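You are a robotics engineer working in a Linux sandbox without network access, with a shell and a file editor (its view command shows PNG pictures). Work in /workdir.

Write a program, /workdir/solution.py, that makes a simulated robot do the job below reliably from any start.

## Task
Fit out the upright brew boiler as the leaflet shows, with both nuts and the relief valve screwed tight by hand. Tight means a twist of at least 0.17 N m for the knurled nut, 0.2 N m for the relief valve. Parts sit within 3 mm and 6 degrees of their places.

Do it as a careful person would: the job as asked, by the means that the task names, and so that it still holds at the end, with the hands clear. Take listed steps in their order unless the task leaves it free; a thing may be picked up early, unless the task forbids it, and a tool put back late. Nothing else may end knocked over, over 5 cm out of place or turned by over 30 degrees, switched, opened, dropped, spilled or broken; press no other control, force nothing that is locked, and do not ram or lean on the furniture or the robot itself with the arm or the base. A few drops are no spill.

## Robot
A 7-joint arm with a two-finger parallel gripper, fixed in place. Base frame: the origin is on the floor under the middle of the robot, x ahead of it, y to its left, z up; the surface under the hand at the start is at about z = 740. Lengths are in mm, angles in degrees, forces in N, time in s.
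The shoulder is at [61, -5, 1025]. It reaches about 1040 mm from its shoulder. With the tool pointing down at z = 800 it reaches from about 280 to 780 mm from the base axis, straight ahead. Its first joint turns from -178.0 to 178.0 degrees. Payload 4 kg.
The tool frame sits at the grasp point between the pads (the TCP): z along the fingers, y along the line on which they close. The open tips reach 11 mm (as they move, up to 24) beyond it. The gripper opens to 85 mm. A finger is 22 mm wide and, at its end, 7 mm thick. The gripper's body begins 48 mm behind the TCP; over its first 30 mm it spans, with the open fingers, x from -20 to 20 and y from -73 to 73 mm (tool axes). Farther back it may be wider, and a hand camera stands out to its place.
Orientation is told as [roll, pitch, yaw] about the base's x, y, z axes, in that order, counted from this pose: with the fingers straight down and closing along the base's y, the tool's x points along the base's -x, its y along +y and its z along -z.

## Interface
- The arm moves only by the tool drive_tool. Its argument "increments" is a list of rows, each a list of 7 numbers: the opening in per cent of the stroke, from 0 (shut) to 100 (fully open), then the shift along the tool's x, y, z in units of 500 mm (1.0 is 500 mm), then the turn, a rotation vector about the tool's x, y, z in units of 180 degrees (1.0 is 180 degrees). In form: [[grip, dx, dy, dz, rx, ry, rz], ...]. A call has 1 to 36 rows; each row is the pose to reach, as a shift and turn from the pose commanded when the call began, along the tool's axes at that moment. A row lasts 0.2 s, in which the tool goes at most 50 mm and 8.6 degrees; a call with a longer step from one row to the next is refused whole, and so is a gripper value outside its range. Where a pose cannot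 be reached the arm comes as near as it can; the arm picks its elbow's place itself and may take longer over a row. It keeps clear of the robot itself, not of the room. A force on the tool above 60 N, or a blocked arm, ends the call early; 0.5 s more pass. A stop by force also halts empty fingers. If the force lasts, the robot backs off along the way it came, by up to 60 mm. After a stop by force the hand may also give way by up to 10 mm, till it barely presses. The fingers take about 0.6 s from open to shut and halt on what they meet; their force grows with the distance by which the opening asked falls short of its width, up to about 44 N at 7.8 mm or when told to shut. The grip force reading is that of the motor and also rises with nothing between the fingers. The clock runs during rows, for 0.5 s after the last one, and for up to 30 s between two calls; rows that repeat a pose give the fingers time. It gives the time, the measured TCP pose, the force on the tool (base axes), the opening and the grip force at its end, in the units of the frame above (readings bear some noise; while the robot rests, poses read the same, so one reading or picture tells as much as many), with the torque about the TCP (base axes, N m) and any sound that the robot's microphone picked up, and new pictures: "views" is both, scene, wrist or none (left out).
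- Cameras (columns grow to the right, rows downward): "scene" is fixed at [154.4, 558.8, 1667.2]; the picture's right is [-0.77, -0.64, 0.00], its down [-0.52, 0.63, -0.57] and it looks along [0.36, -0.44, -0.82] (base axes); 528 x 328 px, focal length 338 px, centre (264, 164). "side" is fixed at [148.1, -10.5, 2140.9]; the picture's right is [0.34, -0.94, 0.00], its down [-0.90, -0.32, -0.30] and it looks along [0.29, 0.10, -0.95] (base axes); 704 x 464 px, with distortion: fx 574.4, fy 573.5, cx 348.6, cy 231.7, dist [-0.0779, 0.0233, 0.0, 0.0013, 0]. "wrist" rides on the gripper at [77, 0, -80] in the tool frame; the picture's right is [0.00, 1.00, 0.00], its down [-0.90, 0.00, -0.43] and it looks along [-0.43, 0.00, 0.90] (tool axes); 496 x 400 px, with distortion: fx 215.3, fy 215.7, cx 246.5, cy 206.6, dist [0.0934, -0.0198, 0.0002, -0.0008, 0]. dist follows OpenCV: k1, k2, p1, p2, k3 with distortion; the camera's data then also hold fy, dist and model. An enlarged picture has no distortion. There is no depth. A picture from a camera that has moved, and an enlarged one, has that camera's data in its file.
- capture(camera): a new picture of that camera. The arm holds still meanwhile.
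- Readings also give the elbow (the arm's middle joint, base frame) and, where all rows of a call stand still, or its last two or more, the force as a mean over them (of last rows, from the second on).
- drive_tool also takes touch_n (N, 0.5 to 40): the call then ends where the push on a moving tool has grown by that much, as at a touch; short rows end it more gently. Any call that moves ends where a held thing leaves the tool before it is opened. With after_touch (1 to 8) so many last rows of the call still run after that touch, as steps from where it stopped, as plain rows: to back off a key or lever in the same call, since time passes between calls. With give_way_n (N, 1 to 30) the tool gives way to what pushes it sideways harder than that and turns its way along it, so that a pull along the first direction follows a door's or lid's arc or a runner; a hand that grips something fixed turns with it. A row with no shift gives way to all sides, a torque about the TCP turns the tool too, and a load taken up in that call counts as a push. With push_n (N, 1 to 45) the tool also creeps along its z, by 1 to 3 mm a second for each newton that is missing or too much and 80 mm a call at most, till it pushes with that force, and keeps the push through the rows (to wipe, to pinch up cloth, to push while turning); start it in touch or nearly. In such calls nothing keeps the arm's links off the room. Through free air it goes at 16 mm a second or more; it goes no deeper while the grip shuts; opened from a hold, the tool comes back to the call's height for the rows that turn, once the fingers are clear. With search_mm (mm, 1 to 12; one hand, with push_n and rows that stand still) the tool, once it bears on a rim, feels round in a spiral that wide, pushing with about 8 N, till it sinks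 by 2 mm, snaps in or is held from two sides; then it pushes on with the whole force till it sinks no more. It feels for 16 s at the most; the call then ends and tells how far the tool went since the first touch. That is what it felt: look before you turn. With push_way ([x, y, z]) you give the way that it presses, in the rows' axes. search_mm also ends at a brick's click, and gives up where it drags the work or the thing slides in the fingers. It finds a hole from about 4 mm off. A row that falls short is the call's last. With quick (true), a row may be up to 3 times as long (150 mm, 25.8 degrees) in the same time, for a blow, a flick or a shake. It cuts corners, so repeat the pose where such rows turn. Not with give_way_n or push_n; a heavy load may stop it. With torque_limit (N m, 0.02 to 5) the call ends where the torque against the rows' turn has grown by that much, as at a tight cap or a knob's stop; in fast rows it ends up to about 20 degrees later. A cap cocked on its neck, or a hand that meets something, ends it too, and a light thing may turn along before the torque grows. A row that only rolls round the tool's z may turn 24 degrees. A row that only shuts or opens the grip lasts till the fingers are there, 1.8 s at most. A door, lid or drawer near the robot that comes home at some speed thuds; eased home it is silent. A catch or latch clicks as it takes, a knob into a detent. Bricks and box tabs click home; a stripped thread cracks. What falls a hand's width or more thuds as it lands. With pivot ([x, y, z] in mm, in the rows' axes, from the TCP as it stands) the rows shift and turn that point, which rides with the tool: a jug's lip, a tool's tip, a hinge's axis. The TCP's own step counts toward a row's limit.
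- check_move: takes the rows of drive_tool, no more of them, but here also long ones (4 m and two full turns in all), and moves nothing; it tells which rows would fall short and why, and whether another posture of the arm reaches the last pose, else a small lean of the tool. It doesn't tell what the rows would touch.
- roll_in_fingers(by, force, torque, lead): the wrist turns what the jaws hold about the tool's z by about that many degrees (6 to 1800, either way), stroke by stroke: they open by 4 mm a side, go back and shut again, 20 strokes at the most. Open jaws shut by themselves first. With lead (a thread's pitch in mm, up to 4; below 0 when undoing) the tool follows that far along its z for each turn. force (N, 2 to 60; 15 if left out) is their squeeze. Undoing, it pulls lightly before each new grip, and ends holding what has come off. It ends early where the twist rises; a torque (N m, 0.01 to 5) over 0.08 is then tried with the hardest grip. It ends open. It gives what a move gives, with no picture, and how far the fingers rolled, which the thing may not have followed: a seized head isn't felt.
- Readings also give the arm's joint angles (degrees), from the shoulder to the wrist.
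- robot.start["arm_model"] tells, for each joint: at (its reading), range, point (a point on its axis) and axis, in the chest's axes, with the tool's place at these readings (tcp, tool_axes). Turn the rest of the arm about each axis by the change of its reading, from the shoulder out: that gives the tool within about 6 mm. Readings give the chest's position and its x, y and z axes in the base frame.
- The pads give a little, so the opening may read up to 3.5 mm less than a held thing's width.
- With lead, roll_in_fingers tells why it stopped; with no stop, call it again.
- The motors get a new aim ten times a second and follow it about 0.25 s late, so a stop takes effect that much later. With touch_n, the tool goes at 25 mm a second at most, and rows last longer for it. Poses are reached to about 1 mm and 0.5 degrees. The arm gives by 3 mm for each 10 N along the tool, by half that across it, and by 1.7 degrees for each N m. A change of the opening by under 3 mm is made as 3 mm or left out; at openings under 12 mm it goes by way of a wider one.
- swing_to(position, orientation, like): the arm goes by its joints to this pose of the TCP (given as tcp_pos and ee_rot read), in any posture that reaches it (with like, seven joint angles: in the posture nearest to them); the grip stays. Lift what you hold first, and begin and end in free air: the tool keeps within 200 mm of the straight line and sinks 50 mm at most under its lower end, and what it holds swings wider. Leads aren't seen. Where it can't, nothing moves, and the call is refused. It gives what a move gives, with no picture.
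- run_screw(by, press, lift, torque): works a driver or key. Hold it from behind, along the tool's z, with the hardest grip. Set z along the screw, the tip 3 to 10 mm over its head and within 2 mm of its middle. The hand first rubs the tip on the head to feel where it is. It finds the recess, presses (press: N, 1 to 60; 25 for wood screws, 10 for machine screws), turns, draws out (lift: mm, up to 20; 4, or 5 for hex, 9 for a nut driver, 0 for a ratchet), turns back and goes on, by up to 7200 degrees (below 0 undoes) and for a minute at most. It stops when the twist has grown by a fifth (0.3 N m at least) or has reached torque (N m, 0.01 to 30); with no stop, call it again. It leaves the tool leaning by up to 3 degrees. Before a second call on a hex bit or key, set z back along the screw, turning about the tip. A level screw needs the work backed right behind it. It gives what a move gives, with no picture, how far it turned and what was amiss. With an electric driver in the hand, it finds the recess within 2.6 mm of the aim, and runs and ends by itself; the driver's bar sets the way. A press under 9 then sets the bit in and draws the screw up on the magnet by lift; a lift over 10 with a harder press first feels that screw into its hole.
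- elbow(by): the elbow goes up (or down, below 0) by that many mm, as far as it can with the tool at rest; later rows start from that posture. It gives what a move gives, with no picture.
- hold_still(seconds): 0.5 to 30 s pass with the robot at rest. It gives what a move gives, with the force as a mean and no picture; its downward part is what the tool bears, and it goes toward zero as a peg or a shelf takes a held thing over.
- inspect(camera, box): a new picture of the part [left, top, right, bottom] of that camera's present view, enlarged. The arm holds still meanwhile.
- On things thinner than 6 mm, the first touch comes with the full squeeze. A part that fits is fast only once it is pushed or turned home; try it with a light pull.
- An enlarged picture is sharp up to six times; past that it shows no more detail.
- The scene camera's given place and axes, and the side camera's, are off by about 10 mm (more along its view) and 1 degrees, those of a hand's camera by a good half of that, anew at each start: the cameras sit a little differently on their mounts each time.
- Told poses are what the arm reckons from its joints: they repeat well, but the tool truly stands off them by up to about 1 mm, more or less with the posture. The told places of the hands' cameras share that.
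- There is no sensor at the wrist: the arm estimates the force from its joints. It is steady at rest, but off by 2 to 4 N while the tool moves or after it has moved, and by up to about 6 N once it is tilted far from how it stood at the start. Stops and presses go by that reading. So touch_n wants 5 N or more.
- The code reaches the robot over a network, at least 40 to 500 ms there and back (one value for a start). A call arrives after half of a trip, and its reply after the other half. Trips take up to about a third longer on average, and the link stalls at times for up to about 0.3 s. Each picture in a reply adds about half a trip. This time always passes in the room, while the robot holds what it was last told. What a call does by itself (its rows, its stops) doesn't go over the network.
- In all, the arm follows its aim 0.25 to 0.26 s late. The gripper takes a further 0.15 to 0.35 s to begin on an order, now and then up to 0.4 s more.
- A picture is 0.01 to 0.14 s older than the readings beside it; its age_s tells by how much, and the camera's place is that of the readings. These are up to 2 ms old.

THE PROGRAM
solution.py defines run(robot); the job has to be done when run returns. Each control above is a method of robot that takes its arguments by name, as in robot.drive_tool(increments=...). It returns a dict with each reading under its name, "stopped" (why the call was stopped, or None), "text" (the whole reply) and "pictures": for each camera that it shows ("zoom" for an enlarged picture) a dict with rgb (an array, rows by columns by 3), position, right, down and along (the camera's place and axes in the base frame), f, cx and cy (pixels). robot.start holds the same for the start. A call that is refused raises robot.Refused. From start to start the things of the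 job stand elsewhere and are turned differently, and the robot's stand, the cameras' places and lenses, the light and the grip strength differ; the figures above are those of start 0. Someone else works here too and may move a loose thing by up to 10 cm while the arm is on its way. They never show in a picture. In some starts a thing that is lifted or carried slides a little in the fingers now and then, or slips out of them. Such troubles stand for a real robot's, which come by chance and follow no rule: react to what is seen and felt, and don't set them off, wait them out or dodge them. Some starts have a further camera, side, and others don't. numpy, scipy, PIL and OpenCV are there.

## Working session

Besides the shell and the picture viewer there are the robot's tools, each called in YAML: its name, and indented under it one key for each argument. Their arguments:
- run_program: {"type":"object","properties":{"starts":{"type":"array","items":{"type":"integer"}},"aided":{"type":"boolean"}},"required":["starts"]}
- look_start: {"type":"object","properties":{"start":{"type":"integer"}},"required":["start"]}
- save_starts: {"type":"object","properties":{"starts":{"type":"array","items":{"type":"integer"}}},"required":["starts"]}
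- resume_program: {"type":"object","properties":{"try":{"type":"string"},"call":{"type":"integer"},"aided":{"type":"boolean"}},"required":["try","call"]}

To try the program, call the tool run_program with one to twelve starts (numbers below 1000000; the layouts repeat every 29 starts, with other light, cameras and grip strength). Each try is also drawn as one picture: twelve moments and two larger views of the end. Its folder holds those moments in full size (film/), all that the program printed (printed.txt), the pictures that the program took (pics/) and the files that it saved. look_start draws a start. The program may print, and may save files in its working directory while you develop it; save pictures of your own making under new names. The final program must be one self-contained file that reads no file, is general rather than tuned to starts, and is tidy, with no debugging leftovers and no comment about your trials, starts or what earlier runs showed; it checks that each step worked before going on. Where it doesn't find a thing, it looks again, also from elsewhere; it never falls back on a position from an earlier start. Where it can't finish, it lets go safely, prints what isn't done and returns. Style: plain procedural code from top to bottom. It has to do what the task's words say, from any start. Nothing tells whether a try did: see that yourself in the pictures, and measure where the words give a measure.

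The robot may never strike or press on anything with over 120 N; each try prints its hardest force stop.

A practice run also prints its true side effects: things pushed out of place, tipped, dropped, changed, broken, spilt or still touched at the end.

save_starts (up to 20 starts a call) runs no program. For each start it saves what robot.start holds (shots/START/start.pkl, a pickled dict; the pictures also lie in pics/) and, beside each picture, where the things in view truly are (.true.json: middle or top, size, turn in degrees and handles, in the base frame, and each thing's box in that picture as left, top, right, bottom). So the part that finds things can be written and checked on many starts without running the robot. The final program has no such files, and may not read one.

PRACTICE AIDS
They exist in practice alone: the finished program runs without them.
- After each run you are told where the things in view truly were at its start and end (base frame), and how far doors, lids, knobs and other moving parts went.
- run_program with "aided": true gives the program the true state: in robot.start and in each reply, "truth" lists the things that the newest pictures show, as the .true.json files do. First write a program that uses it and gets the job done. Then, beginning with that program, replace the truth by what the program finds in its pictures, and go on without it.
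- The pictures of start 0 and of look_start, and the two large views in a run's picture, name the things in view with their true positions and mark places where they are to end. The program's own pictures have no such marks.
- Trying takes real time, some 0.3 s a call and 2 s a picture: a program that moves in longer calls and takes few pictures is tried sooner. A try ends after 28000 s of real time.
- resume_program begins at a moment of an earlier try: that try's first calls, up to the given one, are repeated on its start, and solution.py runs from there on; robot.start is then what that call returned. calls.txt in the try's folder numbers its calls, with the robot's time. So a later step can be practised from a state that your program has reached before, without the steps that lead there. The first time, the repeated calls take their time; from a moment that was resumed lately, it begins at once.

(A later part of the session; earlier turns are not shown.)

```bash
cd /workdir && cat src/1_shapes.py src/2_arm.py
```

```text
"""Fit out the brew boiler: gasket, heating element, two nuts, probe, washer and relief valve.

Everything is found with the hand's camera. Each thing is modelled as a stack of prisms; its colour gives a
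rough pose and its edges an exact one. The same models keep the hand clear of the things on the bench.
Poses are 4 x 4 matrices in the base frame, lengths are in mm and angles in degrees.
"""
from contextlib import suppress
from itertools import product
from types import SimpleNamespace

import cv2
import numpy as np
from numpy.linalg import inv, norm
from scipy.spatial.transform import Rotation

state = SimpleNamespace()


class Trouble(Exception):
    """A step did not go as planned."""


# ---------------------------------------------------------------- poses

def frame(shift=(0, 0, 0), turn=(0, 0, 0)):
    pose = np.eye(4)
    pose[:3, :3], pose[:3, 3] = cv2.Rodrigues(np.radians(turn))[0], shift
    return pose


def up(height):
    return frame((0, 0, height))


def spin(angle):
    return frame(turn=(0, 0, angle))


def lean(angle):
    return frame(turn=(0, angle, 0))


def place(pose, points):
    """Points of a pose's own frame (or of a stack of poses) in the outer frame."""
    return np.asarray(points, float) @ np.swapaxes(pose[..., :3, :3], -1, -2) + (
        pose[:3, 3] if pose.ndim == 2 else pose[:, None, :3, 3])


def nudge(pose, step, about=(0, 0, 0)):
    """The pose shifted by step[:3] and turned by step[3:] about its own point, both along the outer axes."""
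    pivot = place(pose, about)
    return frame(pivot + step[:3], step[3:6]) @ frame(-pivot) @ pose


def turn_of(pose):
    return Rotation.from_matrix(pose[:3, :3]).as_rotvec(degrees=True)


def yaw_of(pose):
    return np.degrees(np.arctan2(pose[1, 0] - pose[0, 1], pose[0, 0] + pose[1, 1]))


def tilt_of(pose):
    return np.degrees(np.arccos(np.clip(pose[2, 2], -1, 1)))


def wrap(angle, period=360):
    return (angle + period / 2) % period - period / 2


DOWN = lean(180)
TABLE = 740.0


# ---------------------------------------------------------------- shapes

def circle(radius, x=0, y=0, corners=32):
    angles = np.arange(corners) * 2 * np.pi / corners
    return np.c_[x + radius * np.cos(angles), y + radius * np.sin(angles)]


def rectangle(x0, x1, y0, y1):
    return np.array([[x0, y0], [x1, y0], [x1, y1], [x0, y1]], float)


def lozenge(middle, end, reach, x=0):
    """The flange's outline: the hull of a large circle and two small ones at y = +-reach."""
    a = np.arcsin((middle - end) / reach)
    flank, tip = np.linspace(-a, a, 5), np.linspace(a, np.pi - a, 9)
    half = np.r_[middle * np.c_[np.cos(flank), np.sin(flank)], end * np.c_[np.cos(tip), np.sin(tip)] + (0, reach)]
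    return np.r_[half, -half] + (x, 0)


def prism(outline, low, high, edges="top foot side", colour=None, bore=0):
    """A convex upright prism. "edges" names those that show in pictures; a "hole" is only its two rims."""
    along = np.roll(outline, -1, 0) - outline
    sides = np.c_[along[:, 1], -along[:, 0], np.zeros(len(along))] / norm(along, axis=1)[:, None]
    middle = np.r_[outline.mean(0), (low + high) / 2]
    return SimpleNamespace(
        outline=outline, low=low, high=high, edges=edges, colour=colour, bore=bore, middle=middle,
        radius=np.hypot(norm(outline - middle[:2], axis=1).max(), (high - low) / 2),
        normals=np.r_[sides, [[0, 0, 1], [0, 0, -1]]], offsets=np.r_[(sides[:, :2] * outline).sum(1), high, -low])


def edge_samples(solid, step):
    """Rows of point, direction, the two faces' normals and whether the edge shows off the silhouette."""
    lines, count = [], len(solid.outline)
    for i, corner in enumerate(solid.outline):
        following, side = solid.outline[(i + 1) % count], solid.normals[i]
        for name, z, cap in (("top", solid.high, solid.normals[-2]), ("foot", solid.low, solid.normals[-1])):
            if solid.edges == "hole" or name in solid.edges:
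                lines.append((np.r_[corner, z], np.r_[following, z], cap, cap if solid.edges == "hole" else side, 1))
        if "side" in solid.edges:
            lines.append((np.r_[corner, solid.low], np.r_[corner, solid.high], side, solid.normals[:count][i - 1],
                          count <= 6))
    rows = []
    for start, end, one, other, crease in lines:
        n = max(1, round(norm(end - start) / step))
        rows += [np.r_[start + (end - start) * (k + 0.5) / n, (end - start) / norm(end - start), one, other, crease]
                 for k in range(n)]
    return rows


def skin_samples(solid, inset=1.0):
    """Points just under a prism's surface: in any picture they fall on the thing."""
    ring = solid.outline[::max(1, len(solid.outline) // 10)] - solid.middle[:2]
    radii = norm(ring, axis=1)[:, None]
    rings = [ring * (1 - inset / radii)] + ([ring / radii * (solid.bore + inset)] if solid.bore else [])
    half = max(0.0, (solid.high - solid.low) / 2 - inset)
    levels = np.linspace(-half, half, 1 + int(np.ceil(half / 10))) if half > 1 else [0]
    return [np.r_[point, z] + solid.middle for ring in rings for point in ring for z in levels]


def shape(solids, step=1.5, marks=(), **facts):
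    """A model made of prisms. "marks" are further (points, colour) that tell it from other things."""
    bodies = [solid for solid in solids if solid.edges != "hole"]
    marks = [(skin_samples(solid), solid.colour) for solid in bodies if solid.colour] + list(marks)
    palette = sorted({colour for _, colour in marks})
    corners = np.array([np.r_[point, z] for solid in bodies for point in solid.outline[::1 + len(solid.outline) // 16]
                        for z in (solid.low, solid.high)])
    middle = (corners.min(0) + corners.max(0)) / 2
    return SimpleNamespace(
        solids=solids, bodies=bodies, corners=corners, middle=middle, radius=norm(corners - middle, axis=1).max(),
        edges=np.array([row for solid in solids for row in edge_samples(solid, step)]), palette=palette,
        skin=np.array([point for points, _ in marks for point in points]).reshape(-1, 3),
        colours=[palette.index(colour) for points, colour in marks for _ in points], **facts)


def raised(outline, height):
    return np.c_[outline, np.full(len(outline), height)]


# The boiler's frame is on the bench under its middle, with x toward the valve's nipple.
PORT_X, STUD_Y, NIPPLE_X = -22.1, 36.0, 40.9
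FLANGE_TOP, STUD_TOP, BOSS_TOP, NIPPLE_TOP = 126.0, 153.0, 127.0, 141.5
BOILER = shape([
    prism(rectangle(-84.5, 84.5, -69.5, 69.5), 0, 3.5, "top"),
    prism(circle(65.07, corners=48), 3.5, 117.7, "top"),
    prism(circle(63), 110, 120, ""),
    prism(lozenge(26.72, 12.75, 35.2, PORT_X), 120, FLANGE_TOP, "top"),
    prism(circle(20.17, PORT_X), 120, FLANGE_TOP, "hole"),
    prism(circle(2.8, PORT_X, STUD_Y, 16), FLANGE_TOP, 151.6, "top side"),
    prism(circle(2.8, PORT_X, -STUD_Y, 16), FLANGE_TOP, 151.6, "top side"),
    prism(circle(13.6, NIPPLE_X, corners=6), 120, BOSS_TOP, "top", "brass"),
    prism(circle(5.15, NIPPLE_X, corners=24), BOSS_TOP, 141, "top", "brass")], 2.0,
    marks=[(raised(circle(60, corners=16), 118), "steel"), (raised(rectangle(-78, 78, -63, 63), 3), "steel"),
           (raised(circle(73, corners=16), 118), "bench"), (raised(rectangle(-92, 92, -62, 62), 0), "bench"),
           (raised(rectangle(-77, 77, -77, 77), 0), "bench")])

# A part's frame is at the middle of its lowest face when fitted. It looks the same after a turn of "period".
GASKET = shape([
    prism(lozenge(27, 12.4, 36), 0.4, 2.5, "top foot", "green", bore=19.5),
    prism(circle(18.7), 0.4, 2.5, "hole"),
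    prism(circle(3.4, 0, STUD_Y, 16), 0.4, 2.5, "hole"),
    prism(circle(3.4, 0, -STUD_Y, 16), 0.4, 2.5, "hole")],
    colour="green", anchor=(0, 0, 1), period=180, reversible=True, tilts=(0, 20), level=7)
ELEMENT = shape([
    prism(circle(15, corners=20), 0, 70, "", "copper"),
    prism(circle(12, corners=12), 70, 86, ""),
    prism(lozenge(26.9, 12.5, 35.9), 86.2, 94.8, "top foot", "brass"),
    prism(circle(4.4, corners=16), 94.7, 94.8, "hole"),
    prism(circle(4.3, 0, STUD_Y, 16), 86.2, 94.8, "hole"),
    prism(circle(4.3, 0, -STUD_Y, 16), 86.2, 94.8, "hole"),
    prism(circle(4.5, 18, 0, 16), 94.8, 100.5),
    prism(circle(4.5, -18, 0, 16), 94.8, 100.5),
    prism(rectangle(17.5, 18.5, -3, 3), 100.5, 108, ""),
    prism(rectangle(-18.5, -17.5, -3, 3), 100.5, 108, "")], 2.0,
    colour="brass", anchor=(0, 0, 91), period=180, reversible=False, tilts=(0, 60, 83, 105, 165), level=3)
NUT = shape([
    prism(circle(12), 0, 12, colour="brass"),
    prism(circle(3.45, corners=16), 0, 12, "hole")], 1.0,
    colour="brass", anchor=(0, 0, 6), period=0, reversible=True, tilts=(0, 30, 60, 90), level=8)
PROBE = shape([
    prism(circle(2.8, corners=12), 0, 44, "side"),
    prism(circle(7.9, corners=6), 44, 50, "top foot side", "brass"),
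    prism(circle(6.93, corners=16), 50, 69.6, "top side", "blue")], 1.0,
    colour="blue", anchor=(0, 0, 60), period=60, reversible=False, tilts=(0, 60, 88), level=3)
WASHER = shape([
    prism(circle(12), 0.5, 1.7, "top foot", "copper", bore=7),
    prism(circle(6.9), 0.5, 1.7, "hole")], 1.0,
    colour="copper", anchor=(0, 0, 1), period=0, reversible=True, tilts=(0, 25), level=10)
VALVE = shape([
    prism(circle(14.5, corners=6), 0, 19.8, colour="brass"),
    prism(circle(11.5), 19.8, 43.9, "top side", "brass"),
    prism(circle(8.6, corners=24), 43.9, 49.7, "top side", "red")], 1.0,
    colour="brass", anchor=(0, 0, 21), period=60, reversible=False, tilts=(0, 75, 93, 110, 180), level=5)

PARTS = {"gasket": GASKET, "heating element": ELEMENT, "first nut": NUT, "second nut": NUT, "thermostat probe": PROBE,
         "copper washer": WASHER, "relief valve": VALVE}

# A kitting board carries either a tube and the probe's holder, or the ribs for the gasket and the washer.
SLAB = [prism(rectangle(-85, 85, -95, 95), 3, 7.3, "top foot"), prism(rectangle(-85, 85, -95, 95), 0, 8, "")]
HOLDERS = [prism(circle(23, 35, 29.5), 8, 100, "top side"), prism(circle(19, 35, 29.5), 8, 100, "hole"),
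           prism(circle(9, -50, 44.5, 16), 8, 56, "side")]
RIBS = [prism(rectangle(*sides), 8, 16, "top")
        for sides in ((-49, -41, -2, 89), (-59, -31, 18, 24), (-59, -31, 63, 69), (20, 60, 33, 47))]
BOARD = shape(SLAB, 5.0)
BOARD_KINDS = [(shape(SLAB + extras, 5.0), shape(extras, 2.0)) for extras in (HOLDERS, RIBS)]

# The leaflet's own frame lies in its face: x along its lower edge, y up the slope.
LEAFLET = shape([prism(rectangle(-210, 210, 0, 323), -3, 0, "top")], 12.0)
LEAFLET_SLOPE = frame(turn=(55, 0, 0))


def distance(things, points, radii=0.0, limit=40.0):
    """The least clearance of balls from the things, given as (shape, pose); at most "limit"."""
    radii = np.broadcast_to(radii, len(points))
    least = limit
    for model, pose in things:
        local = place(inv(pose), points)
        for solid in model.bodies:
            near = norm(local - solid.middle, axis=1) - radii < solid.radius + least
            if near.any():
                outside = local[near] @ solid.normals.T - solid.offsets
                side, cap = outside[:, :-2].max(1), outside[:, -2:].max(1)
                gaps = np.where((side > 0) & (cap > 0), np.hypot(side, cap), np.maximum(side, cap))
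                least = min(least, (gaps - radii[near]).min())
    return least


def hidden(things, points, eye):
    """Which points the things hide from an eye."""
    covered = np.zeros(len(points), bool)
    for model, pose in things:
        local, local_eye = place(inv(pose), points), place(inv(pose), eye)
        for solid in model.bodies:
            room = solid.offsets - 0.2 - local @ solid.normals.T
            rate = (local_eye - local) @ solid.normals.T
            where = room / np.where(abs(rate) < 1e-9, 1e-9, rate)
            covered |= np.where(rate <= -1e-9, where, 0).max(1) < np.where(rate > -1e-9, where, 1).min(1)
    return covered


# ---------------------------------------------------------------- the hand and the arm

SHOULDER = np.array([60.0, 0.0, 1025.0])
UPPER_ARM, FOREARM, HAND = 420.8, 314.4, 309.5
NEAREST, FARTHEST = 258.0, 725.0
STROKE, PAD = 85.0, 6.7


def tip_reach(gap):
    """How far the finger tips reach beyond the TCP at an opening."""
    return float(np.interp(gap, (0, 14.5, 25.1, 38.3, 55.1, 68.3, 85.1), (24.1, 24.2, 23.8, 22.6, 20, 16.9, 11)))


def pad_points(gap):
    tip = tip_reach(gap)
    return np.array([(x, side * y, tip - back) for side in (-1, 1) for y in (gap / 2, gap / 2 + PAD)
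                     for x in np.linspace(-11, 11, 7) for back in (0, 3, 7, 12, 18, 25, 32, 38)])


def hand_balls(gap):
    """Centres and radii of balls that cover the hand, its camera and the wrist, in the tool's frame."""
    tip, half = tip_reach(gap), gap / 2
    balls = [(*point, 0) for point in pad_points(gap)]
    for side in (-1, 1):
        balls += [(x, side * (half + out), tip - back, radius) for x in (-4, 4)
                  for out, back, radius in ((8.5, 13, 4.5), (9.5, 20, 5.5), (11, 28, 7), (13, 37, 9))]
        balls += [(x, side * y, z, 13) for x in (-8, 8) for y, z in (
            (half + 18, tip - 50), (half / 2 + 34, tip / 2 - 52), (half / 3 + 46, -68), (half / 2 + 16, -50), (15, -62),
            (38, -70), (45, -88))]
    balls += [(0, 0, -95, 40), (0, 0, -125, 42), (87, 0, -98, 30), (55, 0, -115, 22)]
    balls += [(58, y, -170, 28) for y in (-28, 0, 28)] + [(0, 0, z, 49) for z in range(-160, -320, -30)]
    balls = np.array(balls, float)
    return balls[:, :3], balls[:, 3]


def fingers(gap):
    """The fingers as a thing that hides parts from the camera."""
    tip, half = tip_reach(gap), gap / 2
    return SimpleNamespace(bodies=[
        prism(rectangle(-x, x, *sorted((side * (half - 0.6), side * (half + out)))), -90, tip - back)
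        for side in (-1, 1) for x, out, back in ((12, 8, 0), (10, 16, 8), (16, 45, 34))]
        + [prism(rectangle(-22, 22, -50, 50), -90, -46)])


def pads(gap):
    """The pads' faces toward the camera, as a model in the tool's frame."""
    end = tip_reach(gap) - 2.9
    return shape([prism(rectangle(10.99, 11, *sorted((side * (gap / 2 + 1.45), side * (gap / 2 + 6.65)))), end - 33.9, end)
                  for side in (-1, 1)], 0.3)


def forearm_frame(wrist):
    """With the elbow up: the elbow's place and axes there, z toward the wrist and y level."""
    reach = norm(wrist - SHOULDER)
    rise = np.degrees(np.arcsin((wrist - SHOULDER)[2] / reach))
    drop = np.degrees(np.arccos(np.clip((FOREARM ** 2 + reach ** 2 - UPPER_ARM ** 2) / (2 * FOREARM * reach), -1, 1)))
    return frame(wrist, (0, 0, heading(wrist))) @ lean(90 - rise + drop) @ up(-FOREARM)


def posture(pose):
    """The arm at a tool pose: reach, elbow, wrist and the last three joint angles."""
    wrist = pose[:3, 3] - HAND * pose[:3, 2]
    forearm = forearm_frame(wrist)
    local = forearm[:3, :3].T @ pose[:3, :3]
    swivel, bend, roll = np.degrees([np.arctan2(local[1, 2], local[0, 2]), np.arccos(np.clip(local[2, 2], -1, 1)),
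                                     np.arctan2(local[2, 1], local[2, 0])])
    return SimpleNamespace(reach=norm(wrist - SHOULDER), elbow=forearm[:3, 3], wrist=wrist, swivel=swivel, bend=bend,
                           roll=roll)


def pose_at(wrist, swivel, bend, roll):
    return forearm_frame(wrist) @ up(FOREARM) @ spin(swivel) @ lean(bend) @ spin(180 - roll) @ up(HAND)


def strain(pose):
    """How near the arm is to its limits at a tool pose: 0 at ease, infinite where it should not go."""
    arm = posture(pose)
    shares = np.array([(arm.reach - 690) / (FARTHEST - 690), (300 - arm.reach) / (300 - NEAREST),
                       (abs(arm.swivel) - 70) / 45, (30 - arm.bend) / 21, (arm.bend - 98) / 14,
                       (abs(arm.roll) - 130) / 32])
    return np.inf if shares.max() > 1.001 else (np.maximum(shares, 0) ** 2).sum()


def surroundings(*without):
    """The things on the bench as (shape, pose), but for those named."""
    return [thing for name, thing in state.things.items() if name not in without]


def clearance(pose, gap, things, limit=40.0):
    """How far the hand and the forearm are from the bench and the things at a tool pose."""
    centres, radii = hand_balls(gap)
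    arm = posture(pose)
    points = np.r_[place(pose, centres), np.linspace(arm.wrist, arm.elbow, 7)]
    radii = np.r_[radii, np.full(7, 52.0)]
    return distance(things, points, radii, min(limit, (points[:, 2] - radii).min() - TABLE))


def load_clearance(pose, things):
    """The same for the held part."""
    if not state.held:
        return np.inf
    model, grip = state.held
    points = place(pose @ grip, np.r_[model.corners, model.skin, model.edges[::8, :3]])
    return distance(things, points, 0, points[:, 2].min() - TABLE)


def tool():
    """The measured tool pose."""
    pose = frame(state.reading["tcp_pos"])
    pose[:3, :3] = Rotation.from_euler("xyz", state.reading["ee_rot"], degrees=True).as_matrix()
    return pose @ DOWN


def drive(poses, opening=None, **limits):
    """Go through tool poses, a row each. True if a limit that was asked for ended the move."""
    state.opening = state.opening if opening is None else float(np.clip(opening, 0, STROKE))
    for first in range(0, len(poses), 36):
        steps = [inv(tool()) @ pose for pose in poses[first:first + 36]]
        rows = [[100 * state.opening / STROKE, *(step[:3, 3] / 500).tolist(), *(turn_of(step) / 180).tolist()]
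                for step in steps]
        try:
            state.reading = state.robot.drive_tool(increments=rows, **limits)
        except state.robot.Refused as refusal:
            raise Trouble(f"a move was refused: {refusal}") from None
        stopped = state.reading["stopped"]
        if state.held and state.reading["finger_gap"] < max(state.width - 2.4, (state.width + state.opening) / 2):
            state.held = None
            raise Trouble("the part left the fingers")
        if stopped and limits and "asked" in stopped:
            return True
        if stopped or "out of reach" in state.reading["text"]:
            raise Trouble(stopped or "a pose was out of reach")
    return False


def grip(opening):
    drive([tool()], opening)


def between(start, goal, step, turn=7.5):
    """Poses on the straight way from one to the other."""
    change = inv(start) @ goal
    count = max(1, int(np.ceil(max(norm(change[:3, 3]) / step, norm(turn_of(change)) / turn))))
    return [start @ frame(change[:3, 3] * k / count, turn_of(change) * k / count) for k in range(1, count + 1)]


def glide(goal, step=20.0, **limits):
    return drive(between(tool(), goal, step), **limits)


def settle(goal):
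    """Come to rest at a pose, as near as the arm can."""
    for _ in range(3):
        if norm(tool()[:3, 3] - goal[:3, 3]) < 0.8 and norm(turn_of(inv(tool()) @ goal)) < 0.7:
            break
        drive(between(tool(), goal, 15) + [goal])


def heading(point):
    """The direction from the shoulder to a point."""
    return np.degrees(np.arctan2(point[1] - SHOULDER[1], point[0] - SHOULDER[0]))


def within_reach(pose):
    """The pose, moved level toward or away from the robot as far as the arm needs."""
    wrist = pose[:3, 3] - HAND * pose[:3, 2] - SHOULDER
    level = norm(wrist[:2])
    bounds = np.sqrt(np.maximum(np.array([NEAREST, FARTHEST]) ** 2 - wrist[2] ** 2, 1))
    return frame(np.r_[wrist[:2] * (np.clip(level, *bounds) / level - 1), 0]) @ pose


def leaned_to_reach(pose, pivot, most):
    """The pose, leaned about a point toward the robot by the few degrees that the arm may need."""
    axis = place(spin(heading(pivot)), (0, -1, 0))
    for angle in np.arange(0, most + 0.1, 0.25):
        leaned = frame(pivot, angle * axis) @ frame(-pivot) @ pose
        if norm(leaned[:3, 3] - HAND * leaned[:3, 2] - SHOULDER) <= FARTHEST:
            break
    return leaned


def carry_over(start, goal):
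    """Poses from start to goal on which the wrist goes straight and its joints turn evenly."""
    first, last = [np.r_[arm.wrist, arm.swivel, arm.bend, arm.roll] for arm in (posture(start), posture(goal))]

    def poses(count):
        return [within_reach(pose_at(row[:3], *row[3:])) for row in np.linspace(first, last, count + 1)]

    coarse = poses(12)
    steps = [inv(one) @ other for one, other in zip(coarse, coarse[1:])]
    return poses(int(np.ceil(12 * max(max(norm(step[:3, 3]) / 38, norm(turn_of(step)) / 7.4, 0.01) for step in steps))))[1:]


def followable(path):
    """Whether the wrist's joints stay in range along a path, without a flip."""
    angles = np.array([(arm.swivel, arm.bend, arm.roll) for arm in map(posture, path)])
    return (abs(angles) <= np.maximum((140, 114, 168), abs(angles[0]) + 3)).all() and abs(np.diff(angles, axis=0)).max() < 35


def rise(height):
    drive([within_reach(pose) for pose in between(tool(), up(height) @ tool(), 12)])


def draw_back(length):
    drive([within_reach(pose) for pose in between(tool(), tool() @ up(-length), 15)])


def route(goal, margin, end_margin):
    """The lowest way to a tool pose (back, up, across, down) that stays clear of everything, or None.

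    Toward its ends the margin shrinks, to what room there is and at least to "end_margin".
    """
    start, things, gap = tool(), surroundings(), state.reading["finger_gap"]

    def room(pose):
        return min(clearance(pose, gap, things, margin), load_clearance(pose, things))

    ends = [(pose[:3, 3], min(room(pose) - 2, end_margin)) for pose in (start, goal)]
    for back, height in product((0, 40, 80), [0, *np.arange(min(start[2, 3], goal[2, 3]) + 30, 1130, 30)]):
        out = start @ up(-back)
        tops = [within_reach(up(max(0, height - pose[2, 3])) @ pose) for pose in (out, goal)]
        path = between(start, out, 30) + between(out, tops[0], 30) + carry_over(*tops) + between(tops[1], goal, 30)
        path = [within_reach(pose) for pose in path[:-1]] + [goal]
        path = [pose for pose, last in zip(path, [start] + path) if not np.allclose(pose, last, atol=1e-3)] or [goal]
        if followable([start] + path) and all(
                room(pose) >= min([margin] + [least + margin * norm(pose[:3, 3] - end) / 110 for end, least in ends])
                for last, row in zip([start] + path, path) for pose in between(last, row, 20, 8.5)):
            return [pose for last, row in zip([start] + path, path) for pose in between(last, row, 45, 8.2)]
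    return None


def travel(goal):
    path = route(goal, 22, 22) or route(goal, 10, 10) or route(goal, 10, 2)
    if path is None:
        raise Trouble("no clear way for the hand")
    drive(path + [goal])


def unwind():
    """Swing high over the bench into the posture, elbow up, that all planning assumes."""
    for (x, y), yaw in product(((450, 100), (420, -60), (400, 250), (500, 0)), (-90, -50, -130, 90, 180)):
        goal = frame((x, y, 1080), (0, 0, yaw)) @ DOWN
        arm = posture(goal)
        like = [heading((x, y)), 20, 0, 80, 0, arm.bend, arm.roll]
        try:
            state.reading = state.robot.swing_to(position=[x, y, 1080], orientation=[0, 0, yaw],
                                                 like=[float(angle) for angle in like])
        except state.robot.Refused:
            continue
        joints = state.reading["joint angles"]
        if joints[1] > 0 and abs(joints[2]) < 60 and abs(joints[4]) < 60:
            return
```

```bash
cd /workdir && cat src/3_camera.py
```

```text
# ---------------------------------------------------------------- pictures

# Each colour's range of hue and least saturation, in the plane of log(R / G) and log(G / B).
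HUES = {"red": (-20, 18, 0.3), "copper": (18, 54, 0.13), "brass": (50, 132, 0.27), "green": (135, 162.5, 0.22),
        "bench": (162.5, 192, 0.16), "blue": (200, 275, 0.35)}
BACKDROP = ("bench", "steel")
BENCH_TINT = np.array([-0.38, 0.07])


def told_eye(shot):
    """Where the camera is said to have been for a picture."""
    axes = Rotation.from_matrix(np.transpose([shot["right"], shot["down"], shot["along"]]))
    return frame(shot["position"], axes.as_rotvec(degrees=True))


def note_camera():
    """Note the hand camera's lens, and where it is said to sit on the hand."""
    state.reading = state.robot.drive_tool(increments=[[100, 0, 0, 0, 0, 0, 0]] * 4, views="wrist")
    state.lens = state.reading["pictures"]["wrist"]
    state.camera = state.told_camera = inv(tool()) @ told_eye(state.lens)


def snap(box):
    """An undistorted picture of a part of the hand camera's view, with the tool pose that it was taken at."""
    shot = state.robot.inspect(camera="wrist", box=[float(edge) for edge in box])["pictures"]["zoom"]
    pose, gap = told_eye(shot) @ inv(state.told_camera), state.reading["finger_gap"]
    rgb = np.asarray(shot["rgb"], np.float32)
    smooth = np.log(cv2.GaussianBlur(rgb, (0, 0), 0.8) + 8)
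    return SimpleNamespace(
        rgb=rgb, logs=cv2.GaussianBlur(np.log(rgb + 25), (0, 0), 0.8), tint=smooth[..., :2] - smooth[..., 1:],
        f=shot["f"], centre=np.array([shot["cx"], shot["cy"]]) - 0.5, size=np.array(rgb.shape[1::-1]), tool=pose, gap=gap,
        hand=[(fingers(gap), pose)] + ([(state.held[0], pose @ state.held[1])] if state.held else []))


def snap_at(point, radius):
    """A picture that just holds a ball around a point."""
    lens = state.lens
    size = np.array(lens["rgb"].shape[1::-1])
    local = place(inv(tool() @ state.camera), point)
    slope = local[:2] / max(local[2], 1)
    middle = (lens["cx"], lens["cy"]) + lens["f"] * slope * (1 + lens["dist"][0] * min(slope @ slope, 1))
    half = size * np.clip(lens["f"] * radius / max(local[2], 1) / size[1], 1 / 12, 1 / 2)
    middle = np.clip(middle, half, size - half)
    return snap(np.r_[middle - half, middle + half])


def eye_of(picture):
    return picture.tool @ state.camera


def pixels(picture, points):
    local = place(inv(eye_of(picture)), points)
    return local[..., :2] / np.maximum(local[..., 2:], 1) * picture.f + picture.centre


def in_frame(picture, spots, border=4):
    return ((spots > border) & (spots < picture.size - 1 - border)).all(-1)


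def outline_mask(picture, things, grow=1):
    """The pixels that the things cover."""
    mask = np.zeros(picture.size[::-1], np.uint8)
    for model, pose in things:
        for solid in model.bodies:
            corners = [np.r_[point, z] for point in solid.outline for z in (solid.low, solid.high)]
            spots = np.clip(pixels(picture, place(pose, corners)), -4000, 4000)
            cv2.fillConvexPoly(mask, cv2.convexHull(spots.round().astype(np.int32)), 1)
    return cv2.dilate(mask, np.ones((grow, grow), np.uint8)) > 0


def balance_colours(pictures):
    """Take the camera's colour cast from the green of the bench."""
    tints = np.concatenate([picture.tint[(picture.tint[..., 0] < -0.2) & (abs(picture.tint[..., 1] - 0.13) < 0.15)]
                            for picture in pictures])
    state.cast = np.median(tints, axis=0) - BENCH_TINT if len(tints) else np.zeros(2)


def sort_colours(picture):
    """Give a picture a mask for each colour, and one of the pixels that the hand leaves free."""
    red, yellow = np.moveaxis(picture.tint - state.cast, 2, 0)
    hue, saturation = (np.degrees(np.arctan2(yellow, red)) + 40) % 360 - 40, np.hypot(red, yellow)
    picture.free = ~outline_mask(picture, picture.hand)
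    lit = picture.rgb.max(2) > 22
    picture.masks = {colour: lit & (hue > low) & (hue < high) & (saturation > least)
                     for colour, (low, high, least) in HUES.items()}
    picture.masks["pale"] = (saturation < 0.14) & (picture.rgb[..., 1] > 60)
    picture.masks["steel"] = ~picture.masks["bench"] & ~picture.masks["brass"]
    return picture


def sample(picture, image, spots):
    """An image's values at spots of a picture, and at which of them the view is free."""
    columns, rows = np.moveaxis(np.clip(spots.round(), 0, picture.size - 1).astype(int), -1, 0)
    return image[rows, columns], in_frame(picture, spots, 1) & picture.free[rows, columns]


def look_up(picture, image, points):
    return sample(picture, image, pixels(picture, points))


def zoom_at(picture, point):
    """Pixels to a millimetre."""
    return picture.f / norm(point - eye_of(picture)[:3, 3])


# ---------------------------------------------------------------- rough poses from colours

def views_of(model, point, pictures, things=()):
    """The pictures that show a point, made ready to look for a model there.

    What stands in front is masked. Blurred layers tell how well each pixel suits each of the model's colours
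    (it may hide parts of itself) and, last, any of them.
    """
    views = []
    for picture in pictures:
        zoom = zoom_at(picture, point)
        if not in_frame(picture, pixels(picture, point), 0):
            continue
        own = np.any([picture.masks[colour] for colour in model.palette if colour not in BACKDROP], axis=0)
        own = cv2.morphologyEx(own.astype(np.uint8), cv2.MORPH_CLOSE, np.ones((2 * int(2 * zoom) + 1,) * 2, np.uint8))
        layers = np.dstack([np.maximum(picture.masks[colour], 0.8 * own * (colour not in BACKDROP))
                            for colour in model.palette] + [own]).astype(np.float32)
        in_front = [(SimpleNamespace(bodies=[solid]), pose) for other, pose in things for solid in other.bodies
                    if pose[2, 3] + solid.high > point[2] + 10 and zoom_at(picture, place(pose, solid.middle)) > zoom]
        view = SimpleNamespace(**vars(picture), layers=[cv2.GaussianBlur(layers, (0, 0), blur * zoom) for blur in (2, 0.8)])
        view.free = picture.free & ~outline_mask(picture, in_front)
        views.append(view)
    return views


def cover(model, poses, views, sharp):
    """For a stack of poses, how well a model fills patches of its colours in the views (0 to 1)."""
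    points, ways = place(poses, model.skin), circle(1, corners=16)
    inside, outside = np.zeros((2, len(poses)))
    skin_count, rim_count = 0.1 * len(model.skin), 1.0
    for view in views:
        spots = pixels(view, points)
        values, shown = sample(view, view.layers[sharp], spots)
        inside += (values[:, np.arange(len(model.skin)), model.colours] * shown).sum(1)
        skin_count += shown.sum(1)
        middles = spots.mean(1, keepdims=True)
        extents = ((spots - middles) @ ways.T).max(1) + 1.5 + 2.5 * zoom_at(view, points[0, 0])
        values, shown = sample(view, view.layers[sharp], middles + extents[..., None] * ways)
        outside += ((1 - values[..., -1]) * shown).sum(1)
        rim_count += shown.sum(1)
    return inside / skin_count * outside / rim_count


def best_cover(model, poses, views, spread):
    """The pose that suits the colours best: one of those given, bettered by ever smaller random steps."""
    random, score = np.random.default_rng(0), 0
    for scale in (1, 0.8, 0.6, 0.5, 0.4, 0.3, 0.2, 0.15, 0.1):
        scores = cover(model, poses, views, scale < 0.5)
        best, score = poses[np.argsort(-scores)[:6]], scores.max()
        parents = best[random.integers(len(best), size=120)]
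        steps = random.normal(size=(120, 6)) * spread * scale * (random.random((120, 6)) < 0.6)
        children = parents.copy()
        children[:, :3, :3] = Rotation.from_rotvec(steps[:, 3:], degrees=True).as_matrix() @ parents[:, :3, :3]
        children[:, :3, 3] += steps[:, :3] + (parents - children)[:, :3, :3] @ model.middle
        poses = np.r_[best, children]
    return poses[0], score


def colour_spots(colour, pictures, things=()):
    """Places over the bench where several pictures agree on a patch of a colour, the surest first."""
    filled, rays, heights = [], [], TABLE + np.arange(0, 180, 4)
    for picture in pictures:
        mask = cv2.morphologyEx(picture.masks[colour].astype(np.uint8), cv2.MORPH_OPEN, np.ones((2, 2), np.uint8))
        image = np.zeros(mask.shape, np.float32)
        for contour in cv2.findContours(mask, cv2.RETR_EXTERNAL, cv2.CHAIN_APPROX_SIMPLE)[0]:
            hull = cv2.convexHull(contour)
            moments, eye = cv2.moments(hull), eye_of(picture)
            if 30 < moments["m00"] * ((eye[2, 3] - TABLE) / picture.f) ** 2 < 12000:
                cv2.fillConvexPoly(image, hull, 1)
                slope = (np.array([moments["m10"], moments["m01"]]) / moments["m00"] - picture.centre) / picture.f
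                way = eye[:3, :3] @ np.r_[slope, 1]
                rays.append(eye[:3, 3] + np.outer((heights - eye[2, 3]) / way[2], way))
        filled.append(cv2.GaussianBlur(image, (0, 0), 4))
    if not rays:
        return []
    rays, votes, count = np.array(rays), 0, 0.7
    for picture, image in zip(pictures, filled):
        values, shown = look_up(picture, image, rays)
        shown &= ~hidden(things, rays.reshape(-1, 3), eye_of(picture)[:3, 3]).reshape(shown.shape)
        votes, count = votes + values * shown, count + shown
    scores, spots = votes / count, []
    for k in np.argsort(-scores.max(1)):
        point = rays[k, scores[k].argmax()]
        if scores[k].max() > 0.1 and on_bench(point, -15) and all(norm(point - other) > 12 for other in spots):
            spots.append(point)
    return spots


def on_bench(point, slack=0.0):
    return cv2.pointPolygonTest(state.bench, (float(point[0]), float(point[1])), True) > -slack


# ---------------------------------------------------------------- exact poses from edges

def edge_offsets(picture, spots, normals, reach):
    """How far along its normal the nearest clear edge lies from each spot, and how clear it is."""
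    steps = np.arange(-2 * reach - 2, 2 * reach + 3) / 2
    profile = 0
    for aside in (-1.5, 0, 1.5):
        line = (spots + aside * normals[:, ::-1] * (-1, 1))[:, None] + steps[:, None] * normals[:, None]
        profile = profile + cv2.remap(picture.logs, line.astype(np.float32), None, cv2.INTER_LINEAR,
                                      borderMode=cv2.BORDER_REPLICATE) / 3
    slope = norm(profile[:, 2:] - profile[:, :-2], axis=2)
    before, here, after, steps = slope[:, :-2], slope[:, 1:-1], slope[:, 2:], steps[2:-2]
    merit = (here >= after) * (here > before) * here ** 2 / (here ** 2 + 0.08 ** 2) * np.exp(-1.4 * (steps / reach) ** 2)
    best = np.arange(len(spots)), merit.argmax(1)
    fraction = (before[best] - after[best]) / np.minimum(before[best] - 2 * here[best] + after[best], -1e-9) / 2
    return (steps[best[1]] + np.clip(fraction, -0.5, 0.5) / 2,
            (merit[best] > 0) * here[best] ** 2 / (here[best] ** 2 + 0.05 ** 2))


def edge_rows(model, pose, picture, things, reach):
    """For each edge point in view: its offset in pixels, its weight, and the offset's rates of change
    with the model's pose (as for nudge) and with the camera's mount."""
    eye = eye_of(picture)
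    sight = place(inv(pose), eye[:3, 3]) - model.edges[:, :3]
    one, other = (sight * model.edges[:, 6:9]).sum(1) > 0, (sight * model.edges[:, 9:12]).sum(1) > 0
    edges = model.edges[(one != other) | (one & (model.edges[:, 12] > 0))]
    points = place(pose, edges[:, :3])
    shown = in_frame(picture, pixels(picture, points))
    shown[shown] = ~hidden([(model, pose), *things], points[shown], eye[:3, 3])
    if not shown.any():
        return np.zeros((0, 14))
    points, spots = points[shown], pixels(picture, points[shown])
    along = pixels(picture, points + 0.01 * edges[shown, 3:6] @ pose[:3, :3].T) - spots
    normals = along[:, ::-1] * (1, -1) / (norm(along, axis=1)[:, None] + 1e-12)
    local = place(inv(eye), points)
    rate = np.c_[normals, -(normals * local[:, :2]).sum(1) / local[:, 2]] * picture.f / local[:, 2:]
    outer = rate @ eye[:3, :3].T
    return np.c_[np.transpose(edge_offsets(picture, spots, normals, reach)),
                 outer, np.radians(np.cross(points - place(pose, model.middle), outer)),
                 -rate, -np.radians(np.cross(local, rate))]


def fit(model, pose, pictures, spread, reach=10, things=(), mount=(0.001,) * 6, pad_pictures=()):
    """Lay a model's edges on those of the pictures; return its pose and the share of them that is found.

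    "spread" is how far the pose may be off (shifts, turns), "mount" the same for the camera on the hand.
    """
    things = [(other, where) for other, where in things
              if norm(place(where, other.middle) - place(pose, model.middle)) < other.radius + model.radius + 120]
    stiffness, moved = 1 / np.r_[spread, mount] ** 2, np.zeros(12)
    for pixel_reach in [int(r) for r in np.geomspace(reach, 2, 7).round()] + [2, 2]:
        rows = [edge_rows(model, pose, picture, picture.hand + things, pixel_reach)
                for picture in pictures]
        rows += [edge_rows(pads(picture.gap), picture.tool, picture, [], pixel_reach) * np.r_[1, 3, [0] * 6, [1] * 6]
                 for picture in pad_pictures]
        rows = np.concatenate(rows + [np.zeros((0, 14))])
        offsets, clear, rates, step = rows[:, 0], rows[:, 1], rows[:, 2:], np.zeros(12)
        for _ in range(6):
            weighted = rates.T * clear / (1 + ((offsets - rates @ step) / (0.35 * pixel_reach)) ** 2) ** 2 / 4
            step = np.linalg.solve(weighted @ rates + np.diag(stiffness), weighted @ offsets - stiffness * moved)
        pose, moved = nudge(pose, step[:6], model.middle), moved + step
        state.camera = state.camera @ frame(*step[6:].reshape(2, 3) * (mount[0] > 0.01))
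    return pose, (np.minimum(clear, 1) * (abs(offsets - rates @ step) < 1.2)).sum() / max(len(rows), 20)
```

```bash
cd /workdir && cat src/4_survey.py
```

```text
# ---------------------------------------------------------------- finding things

CELL = 4.0
GROUND = np.stack(np.meshgrid(np.arange(200, 1100, CELL), np.arange(-640, 760, CELL), [TABLE + 4]), -1)[:, :, 0]
ON_BENCH = (10, 10, 0.3, 0.1, 0.1, 10)
SLIDING = np.array([6, 6, 0, 0, 0, 8])
LOOSE = (3, 3, 3, 10, 10, 10)
MOUNT_ERROR = (6, 6, 6, 0.6, 0.6, 0.6)
MOUNT_KNOWN = (0.001,) * 6
SUPPORTS = np.array([0, 8, 16, 120])


def ground_map(pictures, colour):
    """For each cell of the bench, the share of pictures that show a colour there; and how many show it at all."""
    looks = [look_up(picture, picture.masks[colour], GROUND) for picture in pictures]
    count = np.sum([shown for _, shown in looks], axis=0)
    return np.sum([values & shown for values, shown in looks], axis=0) / np.maximum(count, 1), count


def map_bench(pictures):
    """Note where the bench's top lies bare, and how far it goes."""
    share, count = ground_map(pictures, "bench")
    state.bare = cv2.morphologyEx((share > 0.1).astype(np.uint8), cv2.MORPH_OPEN, np.ones((4, 4), np.uint8)) > 0
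    state.covered = (count > 0) & ~state.bare
    if not state.bare.any():
        raise Trouble("the bench is not in view")
    state.bench = cv2.convexHull(GROUND[state.bare][:, :2].astype(np.float32))


def best_footprint(inside, size, yaws):
    """Where a rectangle best lies on a map, with bare bench around it: its pose and score."""
    offsets = np.arange(-60, 61) * CELL
    cells, best = np.stack(np.meshgrid(offsets, offsets, [0]), -1)[:, :, 0], (None, -1)
    for yaw in yaws:
        outside = (abs(place(spin(-yaw), cells)[..., :2]) - np.array(size) / 2).max(-1)
        inner, outer = (outside < 0) & (outside > -24), (outside > 0) & (outside < 16)
        scores = (cv2.filter2D(inside.astype(np.float32), -1, inner / inner.sum(), borderType=cv2.BORDER_CONSTANT)
                  + cv2.filter2D(state.bare.astype(np.float32), -1, outer / outer.sum() / 2 - inner / inner.sum(),
                                 borderType=cv2.BORDER_CONSTANT))
        if scores.max() > best[1]:
            best = frame((*GROUND.reshape(-1, 3)[scores.argmax(), :2], TABLE), (0, 0, yaw)), scores.max()
    return best


def within(pose, size):
    """The cells of the bench in a rectangle."""
    return (abs(place(inv(pose), GROUND)[..., :2]) < np.array(size) / 2).all(-1)


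def fitted_on(pose):
    """The fitted parts, with the boiler at a pose."""
    return {name: (PARTS[name], pose @ where) for name, where in state.fitted.items()}


def note_boiler(pose):
    state.things.update(fitted_on(pose), boiler=(BOILER, pose))


def track_boiler(pictures, reach):
    """Bring the boiler's pose up to date if it stands about where it did."""
    spread = (3, 3, 0.001, 0.001, 0.001, 3)
    pose, support = fit(BOILER, state.things["boiler"][1], pictures, spread, reach, surroundings("boiler"))
    if support > 0.55:
        note_boiler(pose)
    return support > 0.55


def find_boiler(pictures):
    """Note the boiler's pose, found by its brass nipple, its outline and its edges.

    As long as the camera's place on the hand is uncertain, several places are tried.
    """
    rough, trials, found, told = [], [], [], state.camera
    for spot in [spot for spot in colour_spots("brass", pictures) if spot[2] > TABLE + 100][:14]:
        under = frame((*spot[:2], TABLE))
        poses = np.array([under @ spin(yaw) @ frame((-NIPPLE_X, 0, 0)) for yaw in range(0, 360, 10)])
        views = views_of(BOILER, spot, pictures)
        rough.append((*best_cover(BOILER, poses, views, SLIDING), views))
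    shifts, mount = ((0,), MOUNT_KNOWN) if state.calibrated else ((-12, -6, 0, 6, 12), MOUNT_ERROR)
    for (pose, _, views), x, y in product(sorted(rough, key=lambda entry: -entry[1])[:3], shifts, shifts):
        state.camera = told @ frame((x, y, 0))
        trials.append((*best_cover(BOILER, pose[None], views, SLIDING), state.camera))
    for (pose, _, camera), turn in product(sorted(trials, key=lambda entry: -entry[1])[:4], (0, -12, 12)):
        state.camera, pose = camera, pose @ spin(turn)
        for reach in (16, 8):
            pose, support = fit(BOILER, pose, pictures, ON_BENCH, reach, fitted_on(pose).values(), mount)
        found.append((support, pose, state.camera))
    support, pose, camera = max(found, key=lambda entry: entry[0], default=(0, None, None))
    state.camera = camera if support > 0.55 else told
    if support <= 0.55:
        raise Trouble("the boiler was not found")
    note_boiler(pose)


def find_fixtures(pictures):
    """Note the two kitting boards, the leaflet and the parts bin, as far as they are in view."""
    pale = (ground_map(pictures, "pale")[0] > 0.3) & ~state.bare & ~within(state.things["boiler"][1], (190, 160))
    for name in ("board 1", "board 2"):
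        rough, score = best_footprint(pale, (170, 190), range(0, 180, 4))
        if score > 0.95:
            flat, _ = fit(BOARD, rough, pictures, ON_BENCH, 10, surroundings())
            trials = [(fit(extras, flat @ spin(turn), pictures, (0.01,) * 6, 2, surroundings())[1], model, turn)
                      for model, extras in BOARD_KINDS for turn in (0, 180)]
            _, model, turn = max(trials, key=lambda trial: trial[0])
            state.things[name] = model, flat @ spin(turn)
            pale &= ~within(flat, (200, 220))
    beyond = GROUND[..., 0] > state.things["boiler"][1][0, 3] + 100
    rough, score = best_footprint(pale & beyond, (420, 193), range(-110, -69, 2))
    if score > 0.15:
        state.things["leaflet"] = LEAFLET, rough @ frame((0, -96, 0)) @ LEAFLET_SLOPE
    blue = (ground_map(pictures, "blue")[0] > 0.1) & ~state.bare
    count, labels = cv2.connectedComponents(blue.astype(np.uint8))
    for label in range(1, count):
        cells = GROUND[labels == label][:, :2].astype(np.float32)
        if len(cells) > 90 and on_bench(np.percentile(cells, 50, axis=0), 40):
            outline = cv2.boxPoints(cv2.minAreaRect(cells)).astype(float)
            state.things[f"bin {label}"] = shape([prism(outline, 0, 65)], 50), up(TABLE)


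def resting_poses(model, spot, tilt):
    """The ways in which a part may rest at a tilt with its telling colour at a spot."""
    poses = []
    for yaw, roll in product(range(0, 360, 15 if tilt else 360), range(0, model.period or 1, 20 if tilt else 10)):
        pose = spin(yaw) @ lean(tilt) @ spin(roll)
        anchor, lowest = place(pose, model.anchor), place(pose, model.corners)[:, 2].min()
        levels = [TABLE + support - lowest for support in SUPPORTS if abs(TABLE + support - lowest + anchor[2] - spot[2]) < 20]
        poses += [frame((*(spot - anchor)[:2], z)) @ pose for z in levels + [max(spot[2] - anchor[2], TABLE - lowest)]]
    return np.array(poses)


def footing(model, pose, things):
    """1 for a part that rests on something; less if it would float or be sunk in the bench."""
    points = place(pose, model.corners)
    lowest = points[:, 2].min() - TABLE
    return np.exp(-(max(distance(things, points, 0, lowest) - 3, -lowest - 3, 0) / 6) ** 2)


def raised_out(model, pose, things):
    """A resting part's pose, raised by the little that it seems sunk into the bench or a board."""
    points = place(pose, model.corners)
    slabs = [(BOARD, where) for other, where in things if any(other is kind for kind, _ in BOARD_KINDS)]
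    return up(np.clip(-distance(slabs, points, 0, points[:, 2].min() - TABLE), 0, 3)) @ pose


def refine(model, poses, views, things, spread):
    """A part's pose by its colours and then its edges, and how sure that is (0 to 1)."""
    rough, _ = best_cover(model, poses, views, np.array(spread) / (1, 1, 1, 3, 3, 2))
    reach = round(2 + 2 * max(zoom_at(view, rough[:3, 3]) for view in views))
    pose, support = max((fit(model, rough @ spin(turn), views, spread, reach, things)
                         for turn in ((0, 20, -20) if model.period == 60 else (0,))), key=lambda entry: entry[1])
    return pose, cover(model, pose[None], views, True)[0] * (0.3 + 0.7 * support)


def locate(model, spots, pictures, things, guess=None):
    """The likeliest pose of a part at one of the spots, or near a guess, and how sure it is."""
    trials, found = [], []
    for spot in spots:
        views = views_of(model, spot, pictures, things)
        groups = [resting_poses(model, spot, tilt) for tilt in model.tilts] + ([] if guess is None else [guess[None]])
        trials += [(cover(model, poses, views, False).max(), poses, views) for poses in groups if len(views) > 1]
    for _, poses, views in sorted(trials, key=lambda trial: -trial[0])[:7]:
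        pose, sure = refine(model, poses, views, things, LOOSE)
        if model.reversible and tilt_of(pose) > 90:
            pose = pose @ frame(model.middle) @ DOWN @ frame(-model.middle)
        found.append((pose, sure * footing(model, pose, things) * (1 if tilt_of(pose) < 8 else 0.92)))
    if not found:
        return None, 0
    pose, sure = max(found, key=lambda entry: entry[1])
    if tilt_of(pose) < model.level:
        pose = frame(place(pose, model.anchor), (0, 0, yaw_of(pose))) @ frame(-np.array(model.anchor))
        drop = min(pose[2, 3] - TABLE - SUPPORTS, key=abs)
        if model.reversible and abs(drop) < 3:
            return up(-drop) @ pose, sure
    return raised_out(model, pose, things), sure


def find_part(model, pictures):
    """The likeliest pose of a part among what the known things leave unexplained, or None."""
    others = [thing for name, thing in state.things.items() if name.startswith(("leaflet", "bin"))]
    spots = [spot for spot in colour_spots(model.colour, pictures, surroundings())
             if distance(others, np.linspace((*spot[:2], TABLE), (*spot[:2], TABLE + 270), 28)) > 12]
    pose, sure = locate(model, spots[:12], pictures, surroundings())
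    return pose if sure > 0.3 else None


def explain(pictures, things, sought=()):
    """Strike the known things' colours from the pictures, so that a sought thing is not mixed up with them."""
    for picture in pictures:
        spared = outline_mask(picture, sought)
        for model, pose in things:
            coloured = SimpleNamespace(bodies=[solid for solid in model.bodies if solid.colour])
            mask = outline_mask(picture, [(coloured, pose)], 5) & ~spared
            for colour in {solid.colour for solid in coloured.bodies}:
                picture.masks[colour] = picture.masks[colour] & ~mask


def find_parts(pictures, names):
    """Note where the named parts are; the large ones first, since the small ones have their colours."""
    explain(pictures, surroundings())
    for name in sorted(names, key=lambda name: -PARTS[name].radius):
        pose = find_part(PARTS[name], pictures)
        if pose is not None:
            state.things[name] = PARTS[name], pose
            explain(pictures, [state.things[name]])


def sweep(near, far, shift):
    """Pictures of the whole bench from two rows of places, so that each spot shows from several sides."""
    stops = [(near, y + shift, -75) for y in range(-220, 461, 170)]
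    stops += [(far, y - shift, -255) for y in range(400, -281, -170)]
    pictures = []
    for x, y, yaw in stops:
        travel(within_reach(frame((x, y, 1070), (0, 0, yaw + heading((x, y)) / 3)) @ DOWN))
        pictures.append(snap((68, 2, 428, 292)))
    if state.cast is None:
        balance_colours(pictures)
    return [sort_colours(picture) for picture in pictures]


def calibrate(pictures):
    """Find how the camera sits on the hand, from the boiler seen all round and from the pads."""
    pose = state.things["boiler"][1]
    top, close = place(pose, (0, 0, FLANGE_TOP)), []
    for yaw, slant in ((90, 0), (155, 22), (220, 0), (290, 22)):
        turned = spin(heading(top)) @ lean(-slant) @ spin(yaw) @ DOWN
        travel(within_reach(frame(top - place(turned @ state.camera, (0, 0, 230))) @ turned))
        close.append(snap_at(top, 80))
    grip(55)
    own = snap_at(place(tool(), (11, 0, 0)), 45)
    own.hand = []
    pose, _ = fit(BOILER, pose, pictures + close, ON_BENCH, 12, mount=MOUNT_ERROR)
    seen, _ = max((fit(pads(own.gap), own.tool @ up(z), [own], (3, 3, 3, 0.01, 0.01, 0.01)) for z in (0, -3, 3, -6, 6)),
                  key=lambda entry: entry[1])
    state.camera = inv(seen) @ eye_of(own)
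    pose, support = fit(BOILER, pose, pictures + close, ON_BENCH, 12, mount=MOUNT_ERROR, pad_pictures=[own])
    if support < 0.6:
        raise Trouble("the boiler was not seen clearly")
    state.calibrated = True
    note_boiler(pose)


def survey(wanted):
    """Look over the bench, if need be from other places too, until the wanted part is found."""
    for rows in ((490, 600, 0), (640, 430, 70), (400, 680, -60)):
        if not state.held:
            grip(STROKE)
        pictures = sweep(*rows)
        try:
            map_bench(pictures)
            if not state.calibrated:
                find_boiler(pictures)
                calibrate(pictures)
                map_bench([sort_colours(picture) for picture in pictures])
            elif not track_boiler(pictures, 5):
                find_boiler(pictures)
        except Trouble as trouble:
            print(f"Looking again: {trouble}.")
            continue
        state.things = {name: state.things[name] for name in ("boiler", *state.fitted)}
        find_fixtures(pictures)
        find_parts(pictures, [name for name in PARTS if name not in state.fitted and not (state.held and name == wanted)])
        if state.held or wanted in state.things:
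            return
    raise Trouble(f"the {wanted} was not found")


def two_pictures(point, radius, turned):
    """Close pictures of a point from two places, with the hand turned like the given pose if it can be."""
    things, goals = surroundings(), []
    outward = spin(heading(point)) @ lean(-18) @ spin(-heading(point))
    stances = [turned, outward @ turned] + [outward @ spin(heading(point) + yaw) @ DOWN for yaw in (120, 240)]
    for stance, back, (x, y) in product(stances, (85, 130), ((0, 0), (90, 0), (20, 100), (20, -100), (-80, 0))):
        goal = stance.copy()
        goal[:3, 3] = point - stance[:3, :3] @ (x, y, back + radius)
        goal = within_reach(goal)
        eye = place(goal, state.camera[:3, 3])
        sight, (ahead, aside, away) = (eye - point) / norm(eye - point), place(inv(goal), point)
        if (len(goals) < 2 and ahead > -100 and abs(aside) < 130 and away > 60 and np.isfinite(strain(goal))
                and all(sight @ other < 0.95 for _, other in goals)
                and min(clearance(goal, state.opening, things), load_clearance(goal, things)) > 20
                and not hidden(things, point[None] + sight * radius, eye)[0]):
            goals.append((goal, sight))
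    if len(goals) < 2:
        raise Trouble("there is no clear view")
    pictures = []
    for goal, _ in goals[::-1]:
        travel(goal)
        pictures.append(sort_colours(snap_at(point, radius + 20)))
    return pictures
```

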